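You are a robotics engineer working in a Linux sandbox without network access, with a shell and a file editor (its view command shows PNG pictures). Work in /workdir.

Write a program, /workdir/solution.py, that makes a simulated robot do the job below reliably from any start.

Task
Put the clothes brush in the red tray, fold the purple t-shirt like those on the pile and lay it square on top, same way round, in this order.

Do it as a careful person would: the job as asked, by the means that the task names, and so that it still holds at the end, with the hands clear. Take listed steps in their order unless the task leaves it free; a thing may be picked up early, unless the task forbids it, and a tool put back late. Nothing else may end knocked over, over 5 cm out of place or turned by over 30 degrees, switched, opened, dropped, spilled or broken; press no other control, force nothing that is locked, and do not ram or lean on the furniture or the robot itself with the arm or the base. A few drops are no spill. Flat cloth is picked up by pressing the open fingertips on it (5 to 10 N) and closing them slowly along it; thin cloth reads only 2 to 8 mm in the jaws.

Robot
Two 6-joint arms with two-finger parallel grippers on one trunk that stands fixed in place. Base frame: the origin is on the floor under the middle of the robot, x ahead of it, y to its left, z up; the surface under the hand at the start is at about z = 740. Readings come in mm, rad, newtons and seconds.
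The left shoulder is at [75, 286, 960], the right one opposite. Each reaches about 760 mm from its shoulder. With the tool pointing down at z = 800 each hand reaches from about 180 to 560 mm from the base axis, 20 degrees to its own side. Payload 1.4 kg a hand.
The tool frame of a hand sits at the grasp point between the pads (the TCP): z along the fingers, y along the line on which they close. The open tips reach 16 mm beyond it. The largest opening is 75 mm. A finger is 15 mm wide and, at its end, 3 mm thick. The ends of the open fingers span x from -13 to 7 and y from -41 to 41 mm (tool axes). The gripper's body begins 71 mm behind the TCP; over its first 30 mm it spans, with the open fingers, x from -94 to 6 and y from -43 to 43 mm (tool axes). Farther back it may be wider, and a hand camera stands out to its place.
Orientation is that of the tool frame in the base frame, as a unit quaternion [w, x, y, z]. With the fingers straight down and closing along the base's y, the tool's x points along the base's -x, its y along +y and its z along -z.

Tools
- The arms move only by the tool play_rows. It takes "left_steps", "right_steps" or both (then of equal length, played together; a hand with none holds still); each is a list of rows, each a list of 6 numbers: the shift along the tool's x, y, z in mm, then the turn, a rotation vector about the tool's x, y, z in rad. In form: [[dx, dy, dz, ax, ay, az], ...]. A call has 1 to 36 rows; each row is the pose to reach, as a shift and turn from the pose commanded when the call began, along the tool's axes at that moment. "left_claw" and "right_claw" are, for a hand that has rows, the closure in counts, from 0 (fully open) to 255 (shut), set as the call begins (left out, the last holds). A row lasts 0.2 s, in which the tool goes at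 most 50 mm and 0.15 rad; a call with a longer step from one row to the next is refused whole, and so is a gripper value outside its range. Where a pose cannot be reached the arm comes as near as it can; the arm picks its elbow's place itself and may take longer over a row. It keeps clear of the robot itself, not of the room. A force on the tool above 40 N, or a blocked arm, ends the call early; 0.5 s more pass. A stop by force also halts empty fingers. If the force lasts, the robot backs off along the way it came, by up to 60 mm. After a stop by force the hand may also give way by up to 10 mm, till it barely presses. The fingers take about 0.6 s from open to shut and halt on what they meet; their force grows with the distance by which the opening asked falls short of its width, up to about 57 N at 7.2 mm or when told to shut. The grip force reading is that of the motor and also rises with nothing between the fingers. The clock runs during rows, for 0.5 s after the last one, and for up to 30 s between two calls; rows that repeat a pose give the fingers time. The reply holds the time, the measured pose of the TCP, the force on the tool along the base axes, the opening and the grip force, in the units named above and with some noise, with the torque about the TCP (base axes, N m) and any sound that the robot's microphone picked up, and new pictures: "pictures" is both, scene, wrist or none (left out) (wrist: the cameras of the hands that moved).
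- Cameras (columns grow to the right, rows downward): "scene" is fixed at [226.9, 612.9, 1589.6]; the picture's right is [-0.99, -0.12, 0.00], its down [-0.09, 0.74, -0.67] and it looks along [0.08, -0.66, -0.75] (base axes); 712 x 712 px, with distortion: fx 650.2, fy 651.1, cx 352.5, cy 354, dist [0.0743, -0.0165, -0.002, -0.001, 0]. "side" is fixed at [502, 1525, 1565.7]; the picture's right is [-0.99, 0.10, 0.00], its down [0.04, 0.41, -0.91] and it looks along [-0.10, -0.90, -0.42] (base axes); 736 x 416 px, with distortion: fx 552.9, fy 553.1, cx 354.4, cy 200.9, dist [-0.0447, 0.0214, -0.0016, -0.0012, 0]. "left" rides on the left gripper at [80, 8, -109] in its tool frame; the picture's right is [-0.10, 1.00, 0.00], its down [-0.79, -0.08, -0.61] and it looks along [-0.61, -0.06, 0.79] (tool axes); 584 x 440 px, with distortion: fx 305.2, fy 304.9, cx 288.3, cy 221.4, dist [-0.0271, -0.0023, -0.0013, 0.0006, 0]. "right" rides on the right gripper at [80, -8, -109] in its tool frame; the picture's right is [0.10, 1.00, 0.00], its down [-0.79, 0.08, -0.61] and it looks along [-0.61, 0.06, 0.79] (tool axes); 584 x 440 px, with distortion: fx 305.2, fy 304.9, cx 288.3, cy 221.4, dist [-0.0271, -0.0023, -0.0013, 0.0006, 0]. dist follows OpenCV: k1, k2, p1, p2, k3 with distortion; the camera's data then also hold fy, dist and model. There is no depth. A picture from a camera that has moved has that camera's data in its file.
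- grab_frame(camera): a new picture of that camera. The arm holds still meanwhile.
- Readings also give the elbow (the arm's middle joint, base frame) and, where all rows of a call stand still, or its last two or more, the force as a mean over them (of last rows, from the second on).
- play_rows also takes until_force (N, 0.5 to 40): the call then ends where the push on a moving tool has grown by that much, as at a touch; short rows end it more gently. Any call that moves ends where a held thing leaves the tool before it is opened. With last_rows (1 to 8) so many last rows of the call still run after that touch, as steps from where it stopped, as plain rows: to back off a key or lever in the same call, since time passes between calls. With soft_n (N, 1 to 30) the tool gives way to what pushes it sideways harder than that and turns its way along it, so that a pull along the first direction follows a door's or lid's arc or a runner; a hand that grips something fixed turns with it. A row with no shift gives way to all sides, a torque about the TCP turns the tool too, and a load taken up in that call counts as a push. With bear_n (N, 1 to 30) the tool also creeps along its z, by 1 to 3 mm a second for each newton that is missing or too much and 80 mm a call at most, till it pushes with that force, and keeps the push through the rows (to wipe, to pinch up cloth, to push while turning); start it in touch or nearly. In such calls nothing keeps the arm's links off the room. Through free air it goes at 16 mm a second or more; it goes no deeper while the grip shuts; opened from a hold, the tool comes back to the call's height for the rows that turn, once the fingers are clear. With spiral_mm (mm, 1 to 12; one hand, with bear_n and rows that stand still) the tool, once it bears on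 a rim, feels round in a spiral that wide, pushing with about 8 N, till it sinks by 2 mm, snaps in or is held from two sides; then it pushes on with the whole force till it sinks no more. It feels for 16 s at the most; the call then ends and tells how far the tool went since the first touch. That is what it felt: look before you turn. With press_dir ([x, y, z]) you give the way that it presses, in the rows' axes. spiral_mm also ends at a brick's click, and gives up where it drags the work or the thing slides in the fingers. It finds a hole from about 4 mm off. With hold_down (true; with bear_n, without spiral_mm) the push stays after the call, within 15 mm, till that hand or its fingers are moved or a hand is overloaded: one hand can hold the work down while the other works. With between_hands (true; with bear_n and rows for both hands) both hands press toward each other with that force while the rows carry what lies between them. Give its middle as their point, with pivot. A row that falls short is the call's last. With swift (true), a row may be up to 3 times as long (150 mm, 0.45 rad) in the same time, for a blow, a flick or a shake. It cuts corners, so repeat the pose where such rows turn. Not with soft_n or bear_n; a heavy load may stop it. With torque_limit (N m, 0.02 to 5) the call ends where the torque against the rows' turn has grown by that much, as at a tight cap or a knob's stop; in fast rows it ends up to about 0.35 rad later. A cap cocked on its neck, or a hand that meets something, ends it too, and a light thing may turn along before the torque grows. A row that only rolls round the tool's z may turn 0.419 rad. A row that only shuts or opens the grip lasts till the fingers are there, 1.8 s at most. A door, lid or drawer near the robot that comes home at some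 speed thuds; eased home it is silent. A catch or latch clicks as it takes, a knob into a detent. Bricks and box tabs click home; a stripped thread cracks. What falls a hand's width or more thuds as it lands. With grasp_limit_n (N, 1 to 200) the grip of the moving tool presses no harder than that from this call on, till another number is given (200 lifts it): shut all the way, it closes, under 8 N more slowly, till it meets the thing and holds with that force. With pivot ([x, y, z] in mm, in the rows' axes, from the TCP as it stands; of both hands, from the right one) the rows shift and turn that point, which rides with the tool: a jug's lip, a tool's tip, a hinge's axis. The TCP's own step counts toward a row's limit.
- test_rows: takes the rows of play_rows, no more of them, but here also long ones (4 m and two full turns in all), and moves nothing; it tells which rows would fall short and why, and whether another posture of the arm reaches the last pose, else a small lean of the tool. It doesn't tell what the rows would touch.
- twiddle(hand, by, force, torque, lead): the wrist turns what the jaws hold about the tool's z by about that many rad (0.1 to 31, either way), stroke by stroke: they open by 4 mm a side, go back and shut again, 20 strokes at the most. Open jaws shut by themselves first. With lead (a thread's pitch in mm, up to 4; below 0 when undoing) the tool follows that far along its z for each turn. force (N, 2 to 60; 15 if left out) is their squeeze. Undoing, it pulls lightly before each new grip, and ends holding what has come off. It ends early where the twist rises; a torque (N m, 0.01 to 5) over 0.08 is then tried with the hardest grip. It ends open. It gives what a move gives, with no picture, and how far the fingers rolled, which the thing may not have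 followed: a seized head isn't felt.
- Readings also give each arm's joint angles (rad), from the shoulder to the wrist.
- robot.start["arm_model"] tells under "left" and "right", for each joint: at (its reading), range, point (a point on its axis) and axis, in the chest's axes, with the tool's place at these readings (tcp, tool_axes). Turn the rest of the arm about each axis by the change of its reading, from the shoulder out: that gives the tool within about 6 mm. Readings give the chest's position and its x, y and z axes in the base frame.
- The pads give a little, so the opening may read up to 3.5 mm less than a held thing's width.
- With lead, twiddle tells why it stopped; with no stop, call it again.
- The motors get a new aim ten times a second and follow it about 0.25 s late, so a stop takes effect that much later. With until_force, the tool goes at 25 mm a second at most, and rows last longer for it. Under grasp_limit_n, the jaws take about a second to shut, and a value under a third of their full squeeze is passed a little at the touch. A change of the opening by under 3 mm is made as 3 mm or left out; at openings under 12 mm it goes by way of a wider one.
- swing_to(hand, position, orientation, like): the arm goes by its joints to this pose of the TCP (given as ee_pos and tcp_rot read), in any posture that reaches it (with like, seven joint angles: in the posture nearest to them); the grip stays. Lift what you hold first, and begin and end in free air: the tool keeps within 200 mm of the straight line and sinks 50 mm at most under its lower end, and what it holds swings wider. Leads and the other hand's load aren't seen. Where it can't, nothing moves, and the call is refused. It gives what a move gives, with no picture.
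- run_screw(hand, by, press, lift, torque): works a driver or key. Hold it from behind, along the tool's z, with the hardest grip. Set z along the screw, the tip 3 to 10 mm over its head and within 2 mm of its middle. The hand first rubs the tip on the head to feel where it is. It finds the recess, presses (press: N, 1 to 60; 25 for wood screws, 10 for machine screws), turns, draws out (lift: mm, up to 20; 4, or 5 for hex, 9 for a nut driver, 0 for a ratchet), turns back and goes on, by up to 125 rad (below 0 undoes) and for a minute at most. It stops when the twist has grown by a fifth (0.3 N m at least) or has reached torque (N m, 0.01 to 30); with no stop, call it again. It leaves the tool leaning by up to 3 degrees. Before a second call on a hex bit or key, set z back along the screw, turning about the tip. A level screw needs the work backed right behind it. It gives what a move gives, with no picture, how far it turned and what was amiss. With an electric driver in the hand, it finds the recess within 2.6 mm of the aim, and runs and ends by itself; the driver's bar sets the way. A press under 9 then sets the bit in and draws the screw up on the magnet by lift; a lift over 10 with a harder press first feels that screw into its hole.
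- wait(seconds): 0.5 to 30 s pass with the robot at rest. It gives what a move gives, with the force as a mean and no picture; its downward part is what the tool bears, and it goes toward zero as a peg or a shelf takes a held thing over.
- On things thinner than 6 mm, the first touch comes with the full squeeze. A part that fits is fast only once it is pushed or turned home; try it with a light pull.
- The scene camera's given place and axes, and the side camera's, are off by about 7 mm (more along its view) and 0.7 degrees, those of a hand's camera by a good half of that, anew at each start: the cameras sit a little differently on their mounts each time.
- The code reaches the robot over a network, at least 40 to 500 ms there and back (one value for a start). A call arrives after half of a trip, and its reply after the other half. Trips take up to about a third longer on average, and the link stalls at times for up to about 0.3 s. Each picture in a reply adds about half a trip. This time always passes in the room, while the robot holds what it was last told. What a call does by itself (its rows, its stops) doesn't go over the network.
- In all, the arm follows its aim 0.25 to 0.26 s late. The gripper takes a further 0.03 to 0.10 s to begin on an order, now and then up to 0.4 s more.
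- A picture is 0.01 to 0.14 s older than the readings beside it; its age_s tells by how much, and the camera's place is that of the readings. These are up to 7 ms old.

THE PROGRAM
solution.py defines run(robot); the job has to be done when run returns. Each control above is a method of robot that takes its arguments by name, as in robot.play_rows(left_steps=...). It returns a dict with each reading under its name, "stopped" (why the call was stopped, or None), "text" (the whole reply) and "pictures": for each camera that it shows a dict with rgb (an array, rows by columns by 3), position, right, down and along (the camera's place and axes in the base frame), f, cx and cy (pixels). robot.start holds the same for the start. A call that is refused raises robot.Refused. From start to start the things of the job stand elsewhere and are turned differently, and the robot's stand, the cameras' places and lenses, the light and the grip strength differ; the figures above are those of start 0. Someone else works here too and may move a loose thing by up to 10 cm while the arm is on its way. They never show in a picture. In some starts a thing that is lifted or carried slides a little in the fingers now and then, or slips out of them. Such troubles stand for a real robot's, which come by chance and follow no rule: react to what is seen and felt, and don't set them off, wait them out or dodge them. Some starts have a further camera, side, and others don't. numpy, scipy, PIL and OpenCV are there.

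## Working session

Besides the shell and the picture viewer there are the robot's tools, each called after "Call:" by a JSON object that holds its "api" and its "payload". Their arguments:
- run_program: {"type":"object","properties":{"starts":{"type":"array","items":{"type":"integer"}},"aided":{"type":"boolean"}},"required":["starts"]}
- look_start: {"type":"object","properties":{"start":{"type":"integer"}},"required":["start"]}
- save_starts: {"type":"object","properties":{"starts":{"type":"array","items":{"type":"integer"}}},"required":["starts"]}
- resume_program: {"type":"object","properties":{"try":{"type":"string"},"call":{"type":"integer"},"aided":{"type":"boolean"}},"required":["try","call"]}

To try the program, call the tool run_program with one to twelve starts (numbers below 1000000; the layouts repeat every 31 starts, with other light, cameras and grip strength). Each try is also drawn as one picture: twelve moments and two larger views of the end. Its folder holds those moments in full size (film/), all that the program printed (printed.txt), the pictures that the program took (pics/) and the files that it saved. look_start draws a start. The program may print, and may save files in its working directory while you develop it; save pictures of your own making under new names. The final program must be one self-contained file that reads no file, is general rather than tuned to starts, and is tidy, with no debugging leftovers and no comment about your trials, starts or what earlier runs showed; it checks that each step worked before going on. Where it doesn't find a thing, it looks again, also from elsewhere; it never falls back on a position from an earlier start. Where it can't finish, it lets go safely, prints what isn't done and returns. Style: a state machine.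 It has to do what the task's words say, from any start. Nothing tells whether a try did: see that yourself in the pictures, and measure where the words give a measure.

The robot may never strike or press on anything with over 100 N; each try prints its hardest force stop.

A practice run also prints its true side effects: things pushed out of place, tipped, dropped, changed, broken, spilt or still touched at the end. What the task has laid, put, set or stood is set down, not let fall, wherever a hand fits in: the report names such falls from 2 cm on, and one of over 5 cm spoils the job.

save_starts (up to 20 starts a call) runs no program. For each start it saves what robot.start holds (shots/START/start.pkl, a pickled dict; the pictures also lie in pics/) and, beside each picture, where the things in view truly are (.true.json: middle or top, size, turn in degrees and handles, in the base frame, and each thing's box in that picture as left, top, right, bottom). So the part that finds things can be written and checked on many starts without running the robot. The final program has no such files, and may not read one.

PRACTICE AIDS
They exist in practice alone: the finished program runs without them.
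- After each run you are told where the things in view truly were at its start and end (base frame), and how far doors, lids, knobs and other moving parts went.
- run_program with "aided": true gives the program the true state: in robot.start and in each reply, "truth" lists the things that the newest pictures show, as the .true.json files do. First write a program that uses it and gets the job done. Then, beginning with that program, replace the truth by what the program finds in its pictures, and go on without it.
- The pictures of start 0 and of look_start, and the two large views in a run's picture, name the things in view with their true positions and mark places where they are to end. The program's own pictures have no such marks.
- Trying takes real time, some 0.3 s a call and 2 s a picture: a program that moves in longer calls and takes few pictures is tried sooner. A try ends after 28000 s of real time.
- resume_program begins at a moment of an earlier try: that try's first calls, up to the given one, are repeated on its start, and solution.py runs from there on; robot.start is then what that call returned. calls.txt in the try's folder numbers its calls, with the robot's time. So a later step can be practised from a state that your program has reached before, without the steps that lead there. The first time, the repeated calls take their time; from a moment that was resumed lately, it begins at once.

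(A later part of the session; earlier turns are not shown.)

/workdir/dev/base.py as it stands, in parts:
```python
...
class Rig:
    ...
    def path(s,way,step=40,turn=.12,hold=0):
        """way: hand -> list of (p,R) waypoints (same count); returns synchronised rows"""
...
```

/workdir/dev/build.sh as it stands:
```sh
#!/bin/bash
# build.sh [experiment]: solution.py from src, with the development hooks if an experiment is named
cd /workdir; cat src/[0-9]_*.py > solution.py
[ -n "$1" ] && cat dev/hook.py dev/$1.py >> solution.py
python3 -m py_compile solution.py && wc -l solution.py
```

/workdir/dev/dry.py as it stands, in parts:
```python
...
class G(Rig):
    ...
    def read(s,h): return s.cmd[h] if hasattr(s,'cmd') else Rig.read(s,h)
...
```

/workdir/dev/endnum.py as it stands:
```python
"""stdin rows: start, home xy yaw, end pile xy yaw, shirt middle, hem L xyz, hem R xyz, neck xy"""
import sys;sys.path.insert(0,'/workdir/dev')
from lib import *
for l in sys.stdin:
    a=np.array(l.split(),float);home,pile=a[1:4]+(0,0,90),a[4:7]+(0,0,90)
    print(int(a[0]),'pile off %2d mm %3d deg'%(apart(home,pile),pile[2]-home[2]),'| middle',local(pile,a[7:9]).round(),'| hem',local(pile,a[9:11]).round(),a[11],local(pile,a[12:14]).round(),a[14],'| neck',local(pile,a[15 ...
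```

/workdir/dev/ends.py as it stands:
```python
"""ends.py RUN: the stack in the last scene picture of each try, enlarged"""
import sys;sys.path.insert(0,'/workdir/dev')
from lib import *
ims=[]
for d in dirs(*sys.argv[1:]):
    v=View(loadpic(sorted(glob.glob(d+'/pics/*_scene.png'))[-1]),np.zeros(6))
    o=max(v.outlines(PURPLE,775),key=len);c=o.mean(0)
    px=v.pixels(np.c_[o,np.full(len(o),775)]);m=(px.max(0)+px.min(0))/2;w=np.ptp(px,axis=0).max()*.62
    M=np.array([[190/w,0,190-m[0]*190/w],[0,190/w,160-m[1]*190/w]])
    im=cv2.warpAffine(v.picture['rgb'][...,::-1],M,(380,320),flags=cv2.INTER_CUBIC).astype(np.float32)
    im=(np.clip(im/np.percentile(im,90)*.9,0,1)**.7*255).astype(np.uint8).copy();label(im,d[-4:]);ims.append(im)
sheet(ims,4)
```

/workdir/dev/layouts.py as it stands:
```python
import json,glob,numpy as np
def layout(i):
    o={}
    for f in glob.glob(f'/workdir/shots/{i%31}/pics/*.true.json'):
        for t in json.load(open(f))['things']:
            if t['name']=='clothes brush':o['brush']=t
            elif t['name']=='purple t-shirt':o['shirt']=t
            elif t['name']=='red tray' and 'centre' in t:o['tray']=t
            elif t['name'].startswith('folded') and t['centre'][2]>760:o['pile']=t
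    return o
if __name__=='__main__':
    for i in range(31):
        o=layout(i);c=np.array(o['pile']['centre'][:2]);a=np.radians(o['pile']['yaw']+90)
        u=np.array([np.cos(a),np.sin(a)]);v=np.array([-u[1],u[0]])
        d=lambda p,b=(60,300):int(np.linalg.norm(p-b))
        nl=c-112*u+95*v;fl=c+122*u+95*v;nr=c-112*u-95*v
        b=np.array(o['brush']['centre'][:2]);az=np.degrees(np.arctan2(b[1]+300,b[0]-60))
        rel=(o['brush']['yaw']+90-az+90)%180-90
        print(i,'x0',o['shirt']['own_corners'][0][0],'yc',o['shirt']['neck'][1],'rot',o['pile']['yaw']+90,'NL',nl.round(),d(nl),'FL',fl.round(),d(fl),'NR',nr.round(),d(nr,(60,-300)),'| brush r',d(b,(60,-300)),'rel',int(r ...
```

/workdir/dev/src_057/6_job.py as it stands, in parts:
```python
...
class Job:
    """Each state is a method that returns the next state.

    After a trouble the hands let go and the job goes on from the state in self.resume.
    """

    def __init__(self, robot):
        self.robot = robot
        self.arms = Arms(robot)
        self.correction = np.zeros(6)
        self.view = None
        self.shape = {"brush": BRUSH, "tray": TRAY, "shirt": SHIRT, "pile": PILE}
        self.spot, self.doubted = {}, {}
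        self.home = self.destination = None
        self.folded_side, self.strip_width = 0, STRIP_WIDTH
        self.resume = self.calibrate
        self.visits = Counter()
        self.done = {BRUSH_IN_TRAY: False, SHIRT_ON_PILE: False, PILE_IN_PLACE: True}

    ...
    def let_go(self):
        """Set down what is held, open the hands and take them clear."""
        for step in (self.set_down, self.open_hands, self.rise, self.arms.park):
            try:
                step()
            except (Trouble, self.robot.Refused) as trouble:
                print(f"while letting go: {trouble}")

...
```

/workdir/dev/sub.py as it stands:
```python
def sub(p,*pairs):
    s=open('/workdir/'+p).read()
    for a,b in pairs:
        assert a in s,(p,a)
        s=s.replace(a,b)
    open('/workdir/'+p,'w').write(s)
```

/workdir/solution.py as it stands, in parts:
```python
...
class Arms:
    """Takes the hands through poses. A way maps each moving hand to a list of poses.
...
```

```bash
cd /workdir; dev/build.sh >/dev/null; sed -n '/^calib/,/STATE brush_to_tray/p' runs/064_start6070/log.txt | grep -v "truth shirt\|truth red\|truth folded\|find \['\(tray\|pile\|shirt\)" | sed -E 's/ real=[0-9]+//; s/<g<<module>//; s/ rot \[[^]]*\]//' | cut -c1-150 | head -75; echo; grep "^calib" runs/064_start6081/log.txt; sed -n '/STATE find_strip/,$p' runs/064_start6081/log.txt | grep "^STATE\|^find\|truth folded\|^measure" | head -30
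```

```text
calib [2.9 1.8 2. ] [-0.1 -0.  -0.2] {'left': array([-1.5, -0.1,  0. ]), 'right': array([ 1.2, -0. ,  0. ])} {'left': array([-0.1,  0.4, -0.4]), 'righ
STATE find_brush 42.3 cpu 2.0
[22] move<travel<park<look rows=18 t=46.5 stop=None
    right tip [  86.3 -573.6  905.8] off [ 2.5 -1.8  1.5] lag [0. 0. 0.] F [1.7, -2.1, -0.7] w 0.0 42.5
find ['brush'] [ 743.5 -455.2   80.8] 1.0
   truth clothes brush [741.0, -464.0, 757.0] 260.0 0
STATE turn_brush 46.5 cpu 2.3
[23] move<travel<turn_brush<g rows=21 t=51.7 stop=None
    right tip [ 771.7 -493.7  794. ] off [-2.2 -1.2 -6.1] lag [0. 0. 0.] F [-8.8, 2.4, 2.4] w 0.0 42.7
has_moved ('brush',) False
[24] move<turn_brush rows=3 t=53.2 stop=None
    right tip [ 772.4 -493.7  750.8] off [-1.5 -1.1 -4.3] lag [2.2 1.2 3. ] F [4.5, -1.1, -3.5] w 0.0 42.5
[25] move<turn_brush rows=7 t=55.2 stop=None
    right tip [ 735.6 -484.7  824.8] off [26.5 -4.8 69.7] lag [2.2 1.2 3. ] F [0.8, -1.5, 4.3] w 0.0 42.4
[26] move<turn_brush rows=6 t=57.0 stop=None
    right tip [ 678.8 -470.   860. ] off [ 3.4  0.5 -0. ] lag [2.2 1.2 3. ] F [3.2, 0.0, -1.4] w 0.0 42.6
STATE find_brush 57.0 cpu 2.4
[27] move<travel<park<look rows=19 t=61.4 stop=None
    right tip [  84.2 -574.7  905.6] off [ 0.4 -3.   1.3] lag [0. 0. 0.] F [1.2, -1.4, 1.1] w 0.0 43.0
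find ['brush'] [ 678.9 -442.    79.4] 1.0
   truth clothes brush [675.0, -451.0, 757.0] 259.0 0
STATE turn_brush 61.4 cpu 2.8
[28] move<travel<turn_brush<g rows=19 t=66.3 stop=None
    right tip [ 711.5 -479.   812.7] off [ 3.1  1.1 13. ] lag [0. 0. 0.] F [6.3, -2.5, -0.3] w 0.0 42.9
has_moved ('brush',) False
[29] move<turn_brush rows=4 t=67.9 stop=None
    right tip [ 713.5 -481.5  768.5] off [ 5.1 -1.4 13.8] lag [-3.1 -1.1 -6.5] F [-1.9, 0.4, 1.3] w 0.0 42.4
[30] move<turn_brush rows=7 t=69.9 stop=None
    right tip [ 656.9 -471.9  769.7] off [13.1 -5.3 15. ] lag [-3.1 -1.1 -6.5] F [4.3, -0.7, 1.5] w 0.0 42.9
[31] move<turn_brush rows=6 t=71.7 stop=None
    right tip [ 608.6 -457.2  851.3] off [-1.5 -0.2 -8.4] lag [-3.1 -1.1 -6.5] F [6.0, -1.9, 0.1] w 0.0 42.5
STATE find_brush 71.7 cpu 3.0
[32] move<travel<park<look rows=15 t=75.3 stop=None
    right tip [  88.1 -572.1  906.3] off [ 4.3 -0.3  2.1] lag [0. 0. 0.] F [0.1, -4.0, 1.0] w 0.0 42.6
find ['brush'] [ 623.1 -430.6   75.3] 1.0
   truth clothes brush [619.0, -438.0, 757.0] 254.0 0
STATE pass_brush 75.3 cpu 3.3
[33] move<travel<take_brush<pass_brush rows=19 t=80.2 stop=None
    right tip [ 624.4 -421.2  810. ] off [-4.6  0.8  2.4] lag [0. 0. 0.] F [-4.0, 1.3, 0.6] w 75.0 0.0
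has_moved ('brush',) False
find ['brush'] [ 631.3 -431.2   75.7] 1.0
centred right [ 7.8 -2.   0. ]
[34] move<take_brush<pass_brush<g rows=5 t=82.0 stop=None
    right tip [ 649.6 -425.9  785.4] off [12.8 -1.8 27.8] lag [ 4.6 -0.8 -1.2] F [-1.9, 0.4, 5.0] w 75.0 0.1
TROUBLE pass_brush a finger came down on the brush
STATE let_go 82.0 cpu 3.5
[35] grip<open_hands<let_go<g rows=1 t=83.0 stop=None
    left tip [ 81.8 570.8 903.1] off [-2.  -0.9 -1.1] lag [0. 0. 0.] F [0.0, -1.1, 0.2] w 21.9 0.0
[36] move<rise<let_go<g rows=7 t=85.0 stop=None
    right tip [ 622.  -419.2  910.1] off [ 6.5 -1.2 -5.3] lag [ 4.6 -0.8 -1.2] F [6.5, -3.1, 1.0] w 75.0 0.0
[37] move<travel<park<let_go rows=17 t=89.0 stop=None
    right tip [  88.6 -570.6  904.5] off [4.8 1.1 0.3] lag [0. 0. 0.] F [0.3, -3.0, 0.9] w 75.0 0.0
STATE find_brush 89.0 cpu 3.6
find ['brush'] [ 630.  -430.5   71.1] 1.0
   truth clothes brush [626.0, -439.0, 757.0] 250.0 0
STATE pass_brush 89.0 cpu 4.1
[38] move<travel<take_brush<pass_brush rows=19 t=94.2 stop=None
    right tip [ 638.1 -423.8  810.6] off [-0.  -2.   4.3] lag [0. 0. 0.] F [-5.2, 3.4, 0.4] w 75.0 0.1
has_moved ('brush',) False
find ['brush'] [ 640.2 -431.3   71.8] 1.0
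centred right [ 9.5 -3.1  0. ]
[39] move<take_brush<pass_brush<g rows=5 t=96.1 stop=None
    right tip [ 648.8 -425.6  761.4] off [ 1.3 -0.7  5.1] lag [ 0.   2.  -2.1] F [5.6, -3.0, -0.4] w 75.0 0.0
[40] grip<take_brush<pass_brush<g rows=1 t=97.8 stop=None
    right tip [ 649.3 -425.   761. ] off [ 1.7 -0.1  4.7] lag [ 0.   2.  -2.1] F [2.3, -1.6, 1.7] w 43.0 56.5
[41] move<shift<pass_brush<g rows=3 t=99.0 stop=None
    right tip [ 628.9 -417.1  777.2] off [ -3.    4.2 -14.1] lag [ 0.   2.  -2.1] F [-4.9, 2.5, -1.5] w 43.0 55.7
[42] move<pass_brush rows=20 t=103.5 stop=None
    right tip [397.6  51.5 796.6] off [-3.1 -3.5  3.3] lag [ 0.   2.  11.9] F [-0.9, -1.8, -1.0] w 43.0 55.7
[43] move<set_brush_down<pass_brush<g rows=4 t=104.9 stop=None
    right tip [404.3  59.4 765.1] off [3.5 4.4 6.2] lag [3.2 5.6 0. ] F [-1.2, -2.3, 2.2] w 42.8 55.2
[44] grip<set_brush_down<pass_brush<g rows=1 t=105.9 stop=None
    right tip [404.8  60.3 764.9] off [4.  5.3 6. ] lag [3.2 5.6 0. ] F [-1.0, -0.7, 1.8] w 61.9 0.2
[45] move<shift<set_brush_down<pass_brush rows=5 t=107.5 stop=None
    right tip [403.9  58.8 886.1] off [ 3.1  3.8 -2.8] lag [3.2 5.6 0. ] F [-0.8, -0.6, -2.3] w 61.9 0.1

calib [-0.6  5.2 -3.2] [-0.2  0.4 -0.2] {'left': array([0.1, 1.1, 0. ]), 'right': array([-0. , -1.5,  0. ])} {'left': array([0.5, 4.3, 5.2]), 'right': array([ 1. , -1. ,  2.9])}
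STATE find_strip 134.0 cpu 4.6
find ['strip'] [186.6  11.8   1.2] 0.96
find ['pile'] [ 396.  -300.3   13. ] 1.0
   truth folded purple t-shirt [394.0, -299.0, 771.0] 10.0 0
   truth folded purple t-shirt [394.0, -289.0, 750.0] 7.0 0
measure (array([190. ,   8.2,   0.5]), np.float64(177.9535448125955))
STATE fetch_pile 137.2 cpu 4.9
STATE find_strip 149.3 cpu 5.1
find ['strip'] [186.6  11.8   1.2] 0.96
find ['pile'] [ 376.  -235.4    9.8] 1.0
measure (array([190.5,   8.4,   0.5]), np.float64(177.8506915264991))
STATE fold_onto_pile 151.7 cpu 5.5
STATE square_shirt 180.1 cpu 5.8
   truth folded purple t-shirt [375.0, -233.0, 771.0] 9.0 0
   truth folded purple t-shirt [376.0, -228.0, 750.0] 7.0 0
STATE check_stack 215.6 cpu 6.0
find ['stack'] [ 373.2 -235.1   12. ] 1.0
STATE return_pile 215.6 cpu 6.1
STATE check_stack 231.1 cpu 6.3
find ['stack'] [ 391.2 -293.3   15.7] 0.99
   truth folded purple t-shirt [390.0, -291.0, 771.0] 11.0 0
   truth folded purple t-shirt [392.0, -287.0, 750.0] 9.0 0
STATE check_tray 236.3 cpu 6.4
find ['brush'] [322.1 463.3  -0. ] 1.0
find ['tray'] [316.8 450.1   0.2] 0.87
   truth folded purple t-shirt [390.0, -291.0, 771.0] 11.0 0
   truth folded purple t-shirt [392.0, -287.0, 750.0] 9.0 0
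```

```bash
cd /workdir; python3 - <<'E'
import ast,re,collections
s=open('solution.py').read();t=ast.parse(s)
names=[n.name for n in ast.walk(t) if isinstance(n,(ast.FunctionDef,ast.ClassDef))]+[x.id for n in t.body if isinstance(n,ast.Assign) for tg in n.targets for x in ast.walk(tg) if isinstance(x,ast.Name)]
print('unused',[n for n in set(names) if len(re.findall(r'\b%s\b'%n,s))<2])
for f in ast.walk(t):
    if isinstance(f,ast.FunctionDef):
        st={x.id for x in ast.walk(f) if isinstance(x,ast.Name) and isinstance(x.ctx,ast.Store)}|{a.arg for a in f.args.args}
        ld={x.id for x in ast.walk(f) if isinstance(x,ast.Name) and isinstance(x.ctx,ast.Load)}
        u=st-ld-{'_','self'}
        if u:print(f.name,u)
E
grep -n "#" solution.py | grep -v -- "-----"; grep -n "open(\|import \|print(\|truth\|sleep" solution.py
```

```text
unused []
743:# By the side folded first, then by side: the crease's distance from the middle at shoulder and hem.
10:import itertools
11:import re
12:from collections import Counter
14:import cv2
15:import numpy as np
16:from scipy.optimize import least_squares
17:from scipy.spatial import cKDTree
18:from scipy.spatial.transform import Rotation
1313:                print(f"while letting go: {trouble}")
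1325:                print(f"{state.__name__}: {trouble}")
1335:        print("Not done: " + "; ".join(undone) if undone else "Done.")
```

```bash
cd /workdir; python3 - <<'E'
import sys;sys.path.insert(0,'dev')
from sub import sub
sub('src/6_job.py',("except (Trouble, self.robot.Refused) as trouble:","except self.mishaps as trouble:"),
("""        self.robot = robot
        self.arms = Arms(robot)
""","""        self.robot = robot
        self.mishaps = Trouble, robot.Refused, ValueError
        self.arms = Arms(robot)
"""),("""    After a trouble the hands let go and the job goes on from the state in self.resume.
""","""    After a mishap (a failed check, a refused call, a plan or fit without a solution) the hands
    let go and the job goes on from the state in self.resume.
"""))
E
dev/build.sh exp039; timeout 500 python3 dev/fake.py 2>&1 | grep -v "^t \|Done\.$"; dev/build.sh; cp solution.py dev/clean_065.py; rm -rf dev/src_065; cp -r src dev/src_065; awk 'length>120' solution.py; diff dev/clean_057.py solution.py
```

```text
1448 solution.py
      pass_brush right not clear [ 576. -342.  815.] pile [ 452. -374.   14.]
1341 solution.py
882c882,883
<     After a trouble the hands let go and the job goes on from the state in self.resume.
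---
>     After a mishap (a failed check, a refused call, a plan or fit without a solution) the hands
>     let go and the job goes on from the state in self.resume.
886a888
>         self.mishaps = Trouble, robot.Refused, ValueError
1312c1314
<             except (Trouble, self.robot.Refused) as trouble:
---
>             except self.mishaps as trouble:
1324c1326
<             except (Trouble, self.robot.Refused) as trouble:
---
>             except self.mishaps as trouble:
```

Call:
{"api": "run_program", "payload": {"starts": [5060,5061,5062,5063,5064,5065,5066,5067,5068,5069,5070,5071]}}

```text
start 5060: the program ran to its end; ended at 224 s after 123 calls; force stops 0; side effects: none; picture: runs/065_start5060/film.png
truly, at the start (base frame, mm): clothes brush middle [715.0, -314.0, 757.0], turned 26.0 degrees; red tray top [315.0, 395.0, 744.0], turned -90.0 degrees; purple t-shirt middle [444.0, 60.0, 742.0], its own corners (two of the hem, then the upper outer ends) [[184.0, 242.0, 742.0], [184.0, -122.0, 743.0], [571.0, -215.0, 743.0], [571.0, 334.0, 743.0]], the middle of its top edge [668.0, 60.0, 742.0], 100% lying open; folded purple t-shirt middle [359.0, -349.0, 771.0], turned -88.0 degrees; folded purple t-shirt middle [357.0, -344.0, 750.0], turned -90.0 degrees; red tray middle [315.0, 395.0, 754.0], turned -90.0 degrees
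truly, at the end (base frame, mm): clothes brush middle [316.0, 394.0, 761.0], turned 90.0 degrees; red tray top [315.0, 395.0, 744.0], turned -90.0 degrees; purple t-shirt middle [346.0, -338.0, 794.0], its own corners (two of the hem, then the upper outer ends) [[455.0, -321.0, 786.0], [453.0, -373.0, 786.0], [404.0, -298.0, 790.0], [424.0, -367.0, 800.0]], the middle of its top edge [468.0, -339.0, 783.0], 27% lying open; red tray middle [315.0, 395.0, 754.0], turned -90.0 degrees; folded purple t-shirt middle [353.0, -338.0, 771.0], turned -90.0 degrees; folded purple t-shirt middle [351.0, -342.0, 750.0], turned -91.0 degrees
Done.

start 5061: the program ran to its end; ended at 240 s after 131 calls; force stops 0; side effects: none; picture: runs/065_start5061/film.png
truly, at the start (base frame, mm): clothes brush middle [720.0, -383.0, 757.0], turned -91.0 degrees; red tray top [365.0, 395.0, 744.0], turned -90.0 degrees; purple t-shirt middle [494.0, 60.0, 742.0], its own corners (two of the hem, then the upper outer ends) [[234.0, 242.0, 742.0], [234.0, -122.0, 743.0], [621.0, -215.0, 743.0], [621.0, 334.0, 743.0]], the middle of its top edge [718.0, 60.0, 742.0], 100% lying open; folded purple t-shirt middle [452.0, -374.0, 771.0], turned -76.0 degrees; folded purple t-shirt middle [451.0, -364.0, 750.0], turned -78.0 degrees; red tray middle [365.0, 395.0, 754.0], turned -90.0 degrees
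truly, at the end (base frame, mm): clothes brush middle [363.0, 393.0, 761.0], turned -90.0 degrees; red tray top [365.0, 395.0, 744.0], turned -90.0 degrees; purple t-shirt middle [438.0, -358.0, 792.0], its own corners (two of the hem, then the upper outer ends) [[541.0, -284.0, 786.0], [546.0, -371.0, 788.0], [490.0, -326.0, 787.0], [522.0, -318.0, 789.0]], the middle of its top edge [556.0, -341.0, 783.0], 29% lying open; red tray middle [365.0, 395.0, 754.0], turned -90.0 degrees; folded purple t-shirt middle [442.0, -365.0, 771.0], turned -80.0 degrees; folded purple t-shirt middle [443.0, -358.0, 750.0], turned -81.0 degrees
Done.

start 5062: the program ran to its end; ended at 239 s after 121 calls; force stops 0; side effects: none; picture: runs/065_start5062/film.png
truly, at the start (base frame, mm): clothes brush middle [736.0, -230.0, 757.0], turned 73.0 degrees; red tray top [315.0, 445.0, 744.0], turned -90.0 degrees; purple t-shirt middle [444.0, 110.0, 742.0], its own corners (two of the hem, then the upper outer ends) [[184.0, 292.0, 742.0], [184.0, -72.0, 743.0], [571.0, -165.0, 743.0], [571.0, 384.0, 743.0]], the middle of its top edge [668.0, 110.0, 742.0], 100% lying open; red tray middle [315.0, 445.0, 754.0], turned -90.0 degrees; folded purple t-shirt middle [341.0, -323.0, 771.0], turned -80.0 degrees; folded purple t-shirt middle [340.0, -313.0, 750.0], turned -82.0 degrees
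truly, at the end (base frame, mm): clothes brush middle [314.0, 444.0, 761.0], turned 90.0 degrees; red tray top [315.0, 445.0, 744.0], turned -90.0 degrees; purple t-shirt middle [344.0, -309.0, 793.0], its own corners (two of the hem, then the upper outer ends) [[451.0, -245.0, 783.0], [468.0, -340.0, 786.0], [388.0, -255.0, 792.0], [431.0, -305.0, 790.0]], the middle of its top edge [460.0, -290.0, 782.0], 27% lying open; red tray middle [315.0, 445.0, 754.0], turned -90.0 degrees; folded purple t-shirt middle [344.0, -312.0, 771.0], turned -80.0 degrees; folded purple t-shirt middle [345.0, -308.0, 750.0], turned -82.0 degrees
Done.

start 5063: the program ran to its end; ended at 231 s after 122 calls; force stops 0; side effects: none; picture: runs/065_start5063/film.png
truly, at the start (base frame, mm): clothes brush middle [643.0, -463.0, 757.0], turned -122.0 degrees; red tray top [315.0, 345.0, 744.0], turned -90.0 degrees; purple t-shirt middle [444.0, 10.0, 742.0], its own corners (two of the hem, then the upper outer ends) [[184.0, 192.0, 742.0], [184.0, -172.0, 743.0], [571.0, -265.0, 743.0], [571.0, 284.0, 743.0]], the middle of its top edge [668.0, 10.0, 742.0], 100% lying open; folded purple t-shirt middle [325.0, -393.0, 771.0], turned -90.0 degrees; folded purple t-shirt middle [322.0, -390.0, 750.0], turned -92.0 degrees; red tray middle [315.0, 345.0, 754.0], turned -90.0 degrees
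truly, at the end (base frame, mm): clothes brush middle [318.0, 345.0, 761.0], turned -91.0 degrees; red tray top [315.0, 345.0, 744.0], turned -90.0 degrees; purple t-shirt middle [325.0, -371.0, 798.0], its own corners (two of the hem, then the upper outer ends) [[444.0, -309.0, 786.0], [414.0, -404.0, 783.0], [406.0, -346.0, 801.0], [381.0, -423.0, 798.0]], the middle of its top edge [444.0, -372.0, 782.0], 26% lying open; folded purple t-shirt middle [327.0, -382.0, 771.0], turned -93.0 degrees; folded purple t-shirt middle [323.0, -388.0, 750.0], turned -94.0 degrees; red tray middle [315.0, 345.0, 754.0], turned -90.0 degrees
Done.

start 5064: the program ran to its end; ended at 257 s after 131 calls; force stops 0; side effects: none; picture: runs/065_start5064/film.png
truly, at the start (base frame, mm): clothes brush middle [647.0, -310.0, 757.0], turned -99.0 degrees; red tray top [365.0, 395.0, 744.0], turned -90.0 degrees; purple t-shirt middle [494.0, 60.0, 742.0], its own corners (two of the hem, then the upper outer ends) [[234.0, 242.0, 742.0], [234.0, -122.0, 743.0], [621.0, -214.0, 743.0], [621.0, 334.0, 743.0]], the middle of its top edge [718.0, 60.0, 742.0], 100% lying open; folded purple t-shirt middle [389.0, -374.0, 771.0], turned -93.0 degrees; folded purple t-shirt middle [386.0, -373.0, 750.0], turned -96.0 degrees; red tray middle [365.0, 395.0, 754.0], turned -90.0 degrees
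truly, at the end (base frame, mm): clothes brush middle [367.0, 397.0, 761.0], turned -90.0 degrees; red tray top [365.0, 395.0, 744.0], turned -90.0 degrees; purple t-shirt middle [387.0, -370.0, 794.0], its own corners (two of the hem, then the upper outer ends) [[489.0, -329.0, 798.0], [496.0, -421.0, 789.0], [469.0, -352.0, 794.0], [438.0, -427.0, 800.0]], the middle of its top edge [502.0, -374.0, 783.0], 26% lying open; red tray middle [365.0, 395.0, 754.0], turned -90.0 degrees; folded purple t-shirt middle [391.0, -366.0, 771.0], turned -94.0 degrees; folded purple t-shirt middle [388.0, -373.0, 750.0], turned -97.0 degrees
Done.

start 5065: the program ran to its end; ended at 268 s after 123 calls; force stops 0; side effects: none; picture: runs/065_start5065/film.png
truly, at the start (base frame, mm): clothes brush middle [601.0, -399.0, 757.0], turned 115.0 degrees; red tray top [315.0, 295.0, 744.0], turned -90.0 degrees; purple t-shirt middle [444.0, -40.0, 742.0], its own corners (two of the hem, then the upper outer ends) [[184.0, 142.0, 742.0], [184.0, -222.0, 743.0], [571.0, -315.0, 743.0], [571.0, 234.0, 743.0]], the middle of its top edge [668.0, -40.0, 742.0], 100% lying open; folded purple t-shirt middle [360.0, -474.0, 771.0], turned -73.0 degrees; folded purple t-shirt middle [358.0, -465.0, 750.0], turned -75.0 degrees; red tray middle [315.0, 295.0, 754.0], turned -90.0 degrees
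truly, at the end (base frame, mm): clothes brush middle [315.0, 299.0, 761.0], turned 88.0 degrees; red tray top [315.0, 295.0, 744.0], turned -90.0 degrees; purple t-shirt middle [359.0, -458.0, 793.0], its own corners (two of the hem, then the upper outer ends) [[449.0, -396.0, 791.0], [466.0, -463.0, 799.0], [423.0, -406.0, 800.0], [426.0, -444.0, 787.0]], the middle of its top edge [478.0, -436.0, 783.0], 28% lying open; red tray middle [315.0, 295.0, 754.0], turned -90.0 degrees
Done.

start 5066: the program ran to its end; ended at 224 s after 122 calls; force stops 0; side effects: none; picture: runs/065_start5066/film.png
truly, at the start (base frame, mm): clothes brush middle [619.0, -464.0, 757.0], turned 71.0 degrees; red tray top [315.0, 295.0, 744.0], turned -90.0 degrees; purple t-shirt middle [444.0, -40.0, 742.0], its own corners (two of the hem, then the upper outer ends) [[184.0, 142.0, 742.0], [184.0, -222.0, 743.0], [571.0, -315.0, 743.0], [571.0, 234.0, 743.0]], the middle of its top edge [668.0, -40.0, 742.0], 100% lying open; folded purple t-shirt middle [355.0, -415.0, 771.0], turned -99.0 degrees; folded purple t-shirt middle [353.0, -419.0, 750.0], turned -102.0 degrees; red tray middle [315.0, 295.0, 754.0], turned -90.0 degrees
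truly, at the end (base frame, mm): clothes brush middle [317.0, 298.0, 761.0], turned 90.0 degrees; red tray top [315.0, 295.0, 744.0], turned -90.0 degrees; purple t-shirt middle [345.0, -402.0, 793.0], its own corners (two of the hem, then the upper outer ends) [[456.0, -396.0, 787.0], [441.0, -437.0, 796.0], [427.0, -372.0, 795.0], [399.0, -439.0, 791.0]], the middle of its top edge [465.0, -438.0, 783.0], 27% lying open; folded purple t-shirt middle [360.0, -403.0, 771.0], turned -101.0 degrees; folded purple t-shirt middle [356.0, -412.0, 750.0], turned -103.0 degrees; red tray middle [315.0, 295.0, 754.0], turned -90.0 degrees
Done.

start 5067: the program ran to its end; ended at 239 s after 122 calls; force stops 0; side effects: none; picture: runs/065_start5067/film.png
truly, at the start (base frame, mm): clothes brush middle [697.0, -366.0, 757.0], turned 121.0 degrees; red tray top [315.0, 395.0, 744.0], turned -90.0 degrees; purple t-shirt middle [444.0, 60.0, 742.0], its own corners (two of the hem, then the upper outer ends) [[184.0, 242.0, 742.0], [184.0, -122.0, 743.0], [571.0, -215.0, 743.0], [571.0, 334.0, 743.0]], the middle of its top edge [668.0, 60.0, 742.0], 100% lying open; folded purple t-shirt middle [385.0, -374.0, 771.0], turned -88.0 degrees; folded purple t-shirt middle [382.0, -370.0, 750.0], turned -91.0 degrees; red tray middle [315.0, 395.0, 754.0], turned -90.0 degrees
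truly, at the end (base frame, mm): clothes brush middle [316.0, 391.0, 761.0], turned 89.0 degrees; red tray top [315.0, 395.0, 744.0], turned -90.0 degrees; purple t-shirt middle [377.0, -360.0, 794.0], its own corners (two of the hem, then the upper outer ends) [[491.0, -307.0, 784.0], [481.0, -398.0, 786.0], [448.0, -338.0, 790.0], [435.0, -407.0, 805.0]], the middle of its top edge [495.0, -349.0, 783.0], 27% lying open; red tray middle [315.0, 395.0, 754.0], turned -90.0 degrees; folded purple t-shirt middle [389.0, -361.0, 771.0], turned -91.0 degrees; folded purple t-shirt middle [386.0, -366.0, 750.0], turned -93.0 degrees
Done.

start 5068: the program ran to its end; ended at 245 s after 130 calls; force stops 0; side effects: none; picture: runs/065_start5068/film.png
truly, at the start (base frame, mm): clothes brush middle [650.0, -396.0, 757.0], turned 75.0 degrees; red tray top [365.0, 395.0, 744.0], turned -90.0 degrees; purple t-shirt middle [494.0, 60.0, 742.0], its own corners (two of the hem, then the upper outer ends) [[234.0, 242.0, 742.0], [234.0, -122.0, 743.0], [621.0, -215.0, 743.0], [621.0, 334.0, 743.0]], the middle of its top edge [718.0, 60.0, 742.0], 100% lying open; red tray middle [365.0, 395.0, 754.0], turned -90.0 degrees; folded purple t-shirt middle [389.0, -318.0, 771.0], turned -85.0 degrees; folded purple t-shirt middle [390.0, -311.0, 750.0], turned -88.0 degrees
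truly, at the end (base frame, mm): clothes brush middle [362.0, 392.0, 761.0], turned 91.0 degrees; red tray top [365.0, 395.0, 744.0], turned -90.0 degrees; purple t-shirt middle [387.0, -297.0, 794.0], its own corners (two of the hem, then the upper outer ends) [[499.0, -232.0, 784.0], [484.0, -333.0, 798.0], [446.0, -251.0, 792.0], [451.0, -342.0, 806.0]], the middle of its top edge [510.0, -289.0, 780.0], 27% lying open; red tray middle [365.0, 395.0, 754.0], turned -90.0 degrees; folded purple t-shirt middle [388.0, -296.0, 771.0], turned -86.0 degrees; folded purple t-shirt middle [389.0, -297.0, 750.0], turned -88.0 degrees
Done.

start 5069: the program ran to its end; ended at 218 s after 113 calls; force stops 0; side effects: none; picture: runs/065_start5069/film.png
truly, at the start (base frame, mm): clothes brush middle [710.0, -321.0, 757.0], turned -150.0 degrees; red tray top [315.0, 345.0, 744.0], turned -90.0 degrees; purple t-shirt middle [444.0, 10.0, 742.0], its own corners (two of the hem, then the upper outer ends) [[184.0, 192.0, 742.0], [184.0, -172.0, 743.0], [571.0, -264.0, 743.0], [571.0, 284.0, 743.0]], the middle of its top edge [668.0, 10.0, 742.0], 100% lying open; folded purple t-shirt middle [336.0, -396.0, 771.0], turned -85.0 degrees; folded purple t-shirt middle [337.0, -390.0, 750.0], turned -88.0 degrees; red tray middle [315.0, 345.0, 754.0], turned -90.0 degrees
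truly, at the end (base frame, mm): clothes brush middle [319.0, 348.0, 761.0], turned -89.0 degrees; red tray top [315.0, 345.0, 744.0], turned -90.0 degrees; purple t-shirt middle [329.0, -387.0, 795.0], its own corners (two of the hem, then the upper outer ends) [[435.0, -376.0, 786.0], [428.0, -392.0, 790.0], [393.0, -324.0, 804.0], [400.0, -436.0, 792.0]], the middle of its top edge [451.0, -375.0, 783.0], 26% lying open; folded purple t-shirt middle [336.0, -382.0, 771.0], turned -88.0 degrees; folded purple t-shirt middle [335.0, -386.0, 750.0], turned -89.0 degrees; red tray middle [315.0, 345.0, 754.0], turned -90.0 degrees
fold_onto_pile: the move was stopped: stopped in row 1 (left hand): the arm was blocked (arm near the robot's body); the commanded pose is now the measured one
Done.

start 5070: the program ran to its end; ended at 235 s after 122 calls; force stops 0; side effects: none; picture: runs/065_start5070/film.png
truly, at the start (base frame, mm): clothes brush middle [638.0, -383.0, 757.0], turned 32.0 degrees; red tray top [315.0, 345.0, 744.0], turned -90.0 degrees; purple t-shirt middle [444.0, 10.0, 742.0], its own corners (two of the hem, then the upper outer ends) [[184.0, 192.0, 742.0], [184.0, -172.0, 743.0], [571.0, -264.0, 743.0], [571.0, 284.0, 743.0]], the middle of its top edge [668.0, 10.0, 742.0], 100% lying open; folded purple t-shirt middle [351.0, -434.0, 771.0], turned -100.0 degrees; folded purple t-shirt middle [349.0, -437.0, 750.0], turned -102.0 degrees; red tray middle [315.0, 345.0, 754.0], turned -90.0 degrees
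truly, at the end (base frame, mm): clothes brush middle [316.0, 348.0, 761.0], turned 91.0 degrees; red tray top [315.0, 345.0, 744.0], turned -90.0 degrees; purple t-shirt middle [342.0, -419.0, 794.0], its own corners (two of the hem, then the upper outer ends) [[456.0, -432.0, 785.0], [437.0, -448.0, 792.0], [425.0, -392.0, 800.0], [398.0, -475.0, 796.0]], the middle of its top edge [462.0, -438.0, 785.0], 26% lying open; folded purple t-shirt middle [350.0, -420.0, 771.0], turned -103.0 degrees; folded purple t-shirt middle [345.0, -430.0, 750.0], turned -105.0 degrees; red tray middle [315.0, 345.0, 754.0], turned -90.0 degrees
Done.

start 5071: the program ran to its end; ended at 233 s after 123 calls; force stops 0; side effects: none; picture: runs/065_start5071/film.png
truly, at the start (base frame, mm): clothes brush middle [696.0, -335.0, 757.0], turned 80.0 degrees; red tray top [315.0, 345.0, 744.0], turned -90.0 degrees; purple t-shirt middle [444.0, 10.0, 742.0], its own corners (two of the hem, then the upper outer ends) [[184.0, 192.0, 742.0], [184.0, -172.0, 743.0], [571.0, -265.0, 743.0], [571.0, 284.0, 743.0]], the middle of its top edge [668.0, 10.0, 742.0], 100% lying open; folded purple t-shirt middle [385.0, -429.0, 771.0], turned -92.0 degrees; folded purple t-shirt middle [382.0, -428.0, 750.0], turned -94.0 degrees; red tray middle [315.0, 345.0, 754.0], turned -90.0 degrees
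truly, at the end (base frame, mm): clothes brush middle [315.0, 349.0, 761.0], turned 91.0 degrees; red tray top [315.0, 345.0, 744.0], turned -90.0 degrees; purple t-shirt middle [376.0, -420.0, 792.0], its own corners (two of the hem, then the upper outer ends) [[493.0, -393.0, 786.0], [481.0, -448.0, 788.0], [443.0, -389.0, 795.0], [441.0, -458.0, 791.0]], the middle of its top edge [498.0, -429.0, 783.0], 28% lying open; red tray middle [315.0, 345.0, 754.0], turned -90.0 degrees; folded purple t-shirt middle [386.0, -420.0, 771.0], turned -94.0 degrees; folded purple t-shirt middle [383.0, -427.0, 750.0], turned -96.0 degrees
Done.
```

```bash
cd /workdir; python3 dev/ends.py 065; python3 dev/endnum.py <<'E'
5060 359 -349 -88 353 -338 -90 346 -338 455 -321 786 453 -373 786 468 -339
5061 452 -374 -76 442 -365 -80 438 -358 541 -284 786 546 -371 788 556 -341
5062 341 -323 -80 344 -312 -80 344 -309 451 -245 783 468 -340 786 460 -290
5063 325 -393 -90 327 -382 -93 325 -371 444 -309 786 414 -404 783 444 -372
5064 389 -374 -93 391 -366 -94 387 -370 489 -329 798 496 -421 789 502 -374
5066 355 -415 -99 360 -403 -101 345 -402 456 -396 787 441 -437 796 465 -438
5067 385 -374 -88 389 -361 -91 377 -360 491 -307 784 481 -398 786 495 -349
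5068 389 -318 -85 388 -296 -86 387 -297 499 -232 784 484 -333 798 510 -289
5069 336 -396 -85 336 -382 -88 329 -387 435 -376 786 428 -392 790 451 -375
5070 351 -434 -100 350 -420 -103 342 -419 456 -432 785 437 -448 792 462 -438
5071 385 -429 -92 386 -420 -94 376 -420 493 -393 786 481 -448 788 498 -429
E
tail -28 runs/065_start5069/calls.txt | cut -c1-150; grep -l "blocked" runs/0[4-6]*/printed.txt
```

```text
5060 pile off 12 mm  -2 deg | middle [-7.  0.] | hem [102.  17.] 786.0 [100. -35.] 786.0 | neck [115.  -1.]
5061 pile off 13 mm  -4 deg | middle [-3.  8.] | hem [112.  63.] 786.0 [101. -24.] 788.0 | neck [116.   4.]
5062 pile off 11 mm   0 deg | middle [1. 3.] | hem [117.  47.] 783.0 [117. -49.] 786.0 | neck [118.   2.]
5063 pile off 11 mm  -3 deg | middle [-3. 11.] | hem [113.  79.] 786.0 [ 88. -17.] 783.0 | neck [116.  16.]
5064 pile off  8 mm  -1 deg | middle [-4. -4.] | hem [95. 44.] 798.0 [109. -48.] 789.0 | neck [111.  -0.]
5066 pile off 13 mm  -2 deg | middle [-15.  -2.] | hem [93. 25.] 787.0 [ 86. -18.] 796.0 | neck [110. -14.]
5067 pile off 13 mm  -3 deg | middle [-12.   1.] | hem [101.  56.] 784.0 [ 93. -35.] 786.0 | neck [106.  14.]
5068 pile off 22 mm  -1 deg | middle [-1. -1.] | hem [115.  56.] 784.0 [ 93. -44.] 798.0 | neck [122.  -2.]
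5069 pile off 14 mm  -3 deg | middle [-7. -5.] | hem [99.  3.] 786.0 [ 92. -13.] 790.0 | neck [115.   3.]
5070 pile off 14 mm  -3 deg | middle [-8. -1.] | hem [106.  12.] 785.0 [91. -8.] 792.0 | neck [113.   8.]
5071 pile off  9 mm  -2 deg | middle [-10.  -1.] | hem [105.  34.] 786.0 [ 97. -21.] 788.0 | neck [112.  -1.]
86 160.9 s grab_frame
87 167.2 s play_rows
88 167.6 s grab_frame
89 169.4 s play_rows
90 172.9 s play_rows
91 175.6 s play_rows
92 178.1 s play_rows
93 179.3 s play_rows
94 182.4 s play_rows
95 183.9 s play_rows
96 185.1 s play_rows
97 185.9 s play_rows
98 187.8 s play_rows
99 193.3 s play_rows
100 194.2 s swing_to
101 195.1 s swing_to
102 195.2 s grab_frame
103 200.9 s play_rows
104 201.0 s grab_frame
105 203.2 s play_rows
106 204.3 s play_rows
107 205.3 s play_rows
108 209.8 s play_rows
109 210.7 s play_rows
110 212.6 s play_rows
111 217.7 s play_rows
112 217.8 s grab_frame
113 218.2 s grab_frame
runs/065_start5069/printed.txt
```

View /workdir/view/a.png

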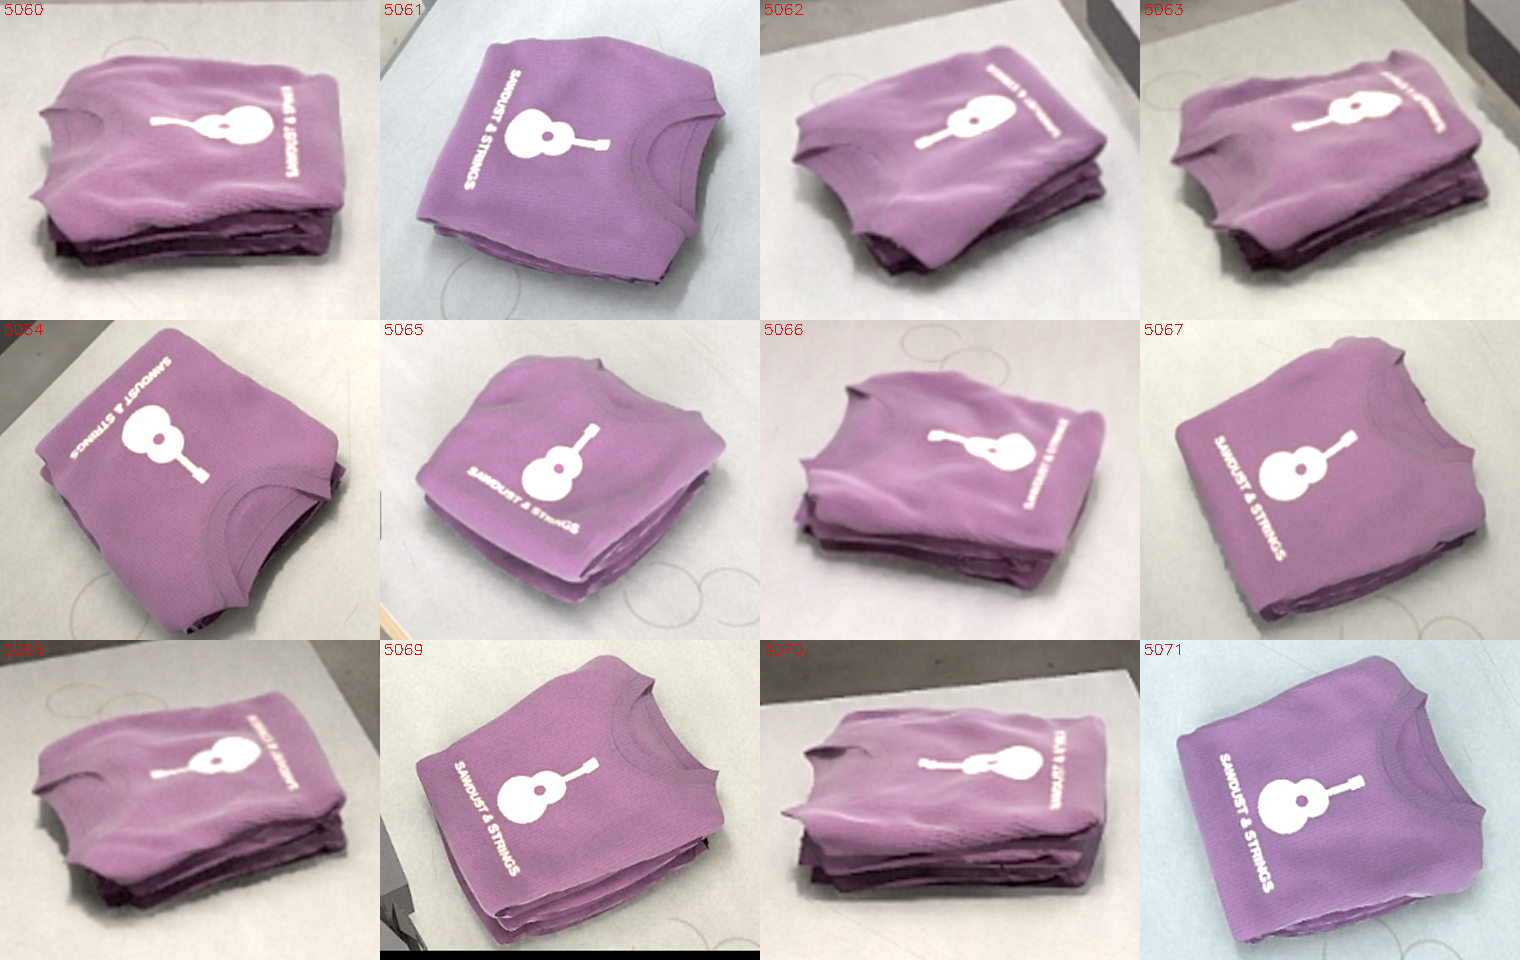

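```bash
cd /workdir; dev/build.sh exp039
```

```text
1448 solution.py
```

Call:
{"api": "run_program", "payload": {"starts": [5069,5063], "aided": true}}

```text
start 5069: the program ran to its end; ended at 251 s after 128 calls; force stops 0; side effects: none; picture: runs/066_start5069/film.png
truly, at the start (base frame, mm): clothes brush middle [710.0, -321.0, 757.0], turned -150.0 degrees; red tray top [315.0, 345.0, 744.0], turned -90.0 degrees; purple t-shirt middle [444.0, 10.0, 742.0], its own corners (two of the hem, then the upper outer ends) [[184.0, 192.0, 742.0], [184.0, -172.0, 743.0], [571.0, -264.0, 743.0], [571.0, 284.0, 743.0]], the middle of its top edge [668.0, 10.0, 742.0], 100% lying open; folded purple t-shirt middle [336.0, -396.0, 771.0], turned -85.0 degrees; folded purple t-shirt middle [337.0, -390.0, 750.0], turned -88.0 degrees; red tray middle [315.0, 345.0, 754.0], turned -90.0 degrees
truly, at the end (base frame, mm): clothes brush middle [319.0, 348.0, 761.0], turned -90.0 degrees; red tray top [315.0, 345.0, 744.0], turned -90.0 degrees; purple t-shirt middle [347.0, -384.0, 794.0], its own corners (two of the hem, then the upper outer ends) [[455.0, -365.0, 785.0], [448.0, -391.0, 791.0], [414.0, -327.0, 803.0], [416.0, -425.0, 792.0]], the middle of its top edge [465.0, -378.0, 783.0], 26% lying open; red tray middle [315.0, 345.0, 754.0], turned -90.0 degrees; folded purple t-shirt middle [356.0, -380.0, 771.0], turned -88.0 degrees; folded purple t-shirt middle [355.0, -385.0, 750.0], turned -89.0 degrees
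Done.
t 250.1

start 5063: the program ran to its end; ended at 239 s after 126 calls; force stops 0; side effects: none; picture: runs/066_start5063/film.png
truly, at the start (base frame, mm): clothes brush middle [643.0, -463.0, 757.0], turned -122.0 degrees; red tray top [315.0, 345.0, 744.0], turned -90.0 degrees; purple t-shirt middle [444.0, 10.0, 742.0], its own corners (two of the hem, then the upper outer ends) [[184.0, 192.0, 742.0], [184.0, -172.0, 743.0], [571.0, -265.0, 743.0], [571.0, 284.0, 743.0]], the middle of its top edge [668.0, 10.0, 742.0], 100% lying open; folded purple t-shirt middle [325.0, -393.0, 771.0], turned -90.0 degrees; folded purple t-shirt middle [322.0, -390.0, 750.0], turned -92.0 degrees; red tray middle [315.0, 345.0, 754.0], turned -90.0 degrees
truly, at the end (base frame, mm): clothes brush middle [316.0, 344.0, 761.0], turned -91.0 degrees; red tray top [315.0, 345.0, 744.0], turned -90.0 degrees; purple t-shirt middle [326.0, -383.0, 794.0], its own corners (two of the hem, then the upper outer ends) [[444.0, -329.0, 786.0], [430.0, -406.0, 796.0], [393.0, -343.0, 795.0], [377.0, -426.0, 791.0]], the middle of its top edge [449.0, -388.0, 783.0], 26% lying open; folded purple t-shirt middle [332.0, -383.0, 771.0], turned -91.0 degrees; folded purple t-shirt middle [328.0, -388.0, 750.0], turned -94.0 degrees; red tray middle [315.0, 345.0, 754.0], turned -90.0 degrees
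Done.
t 238.2
```

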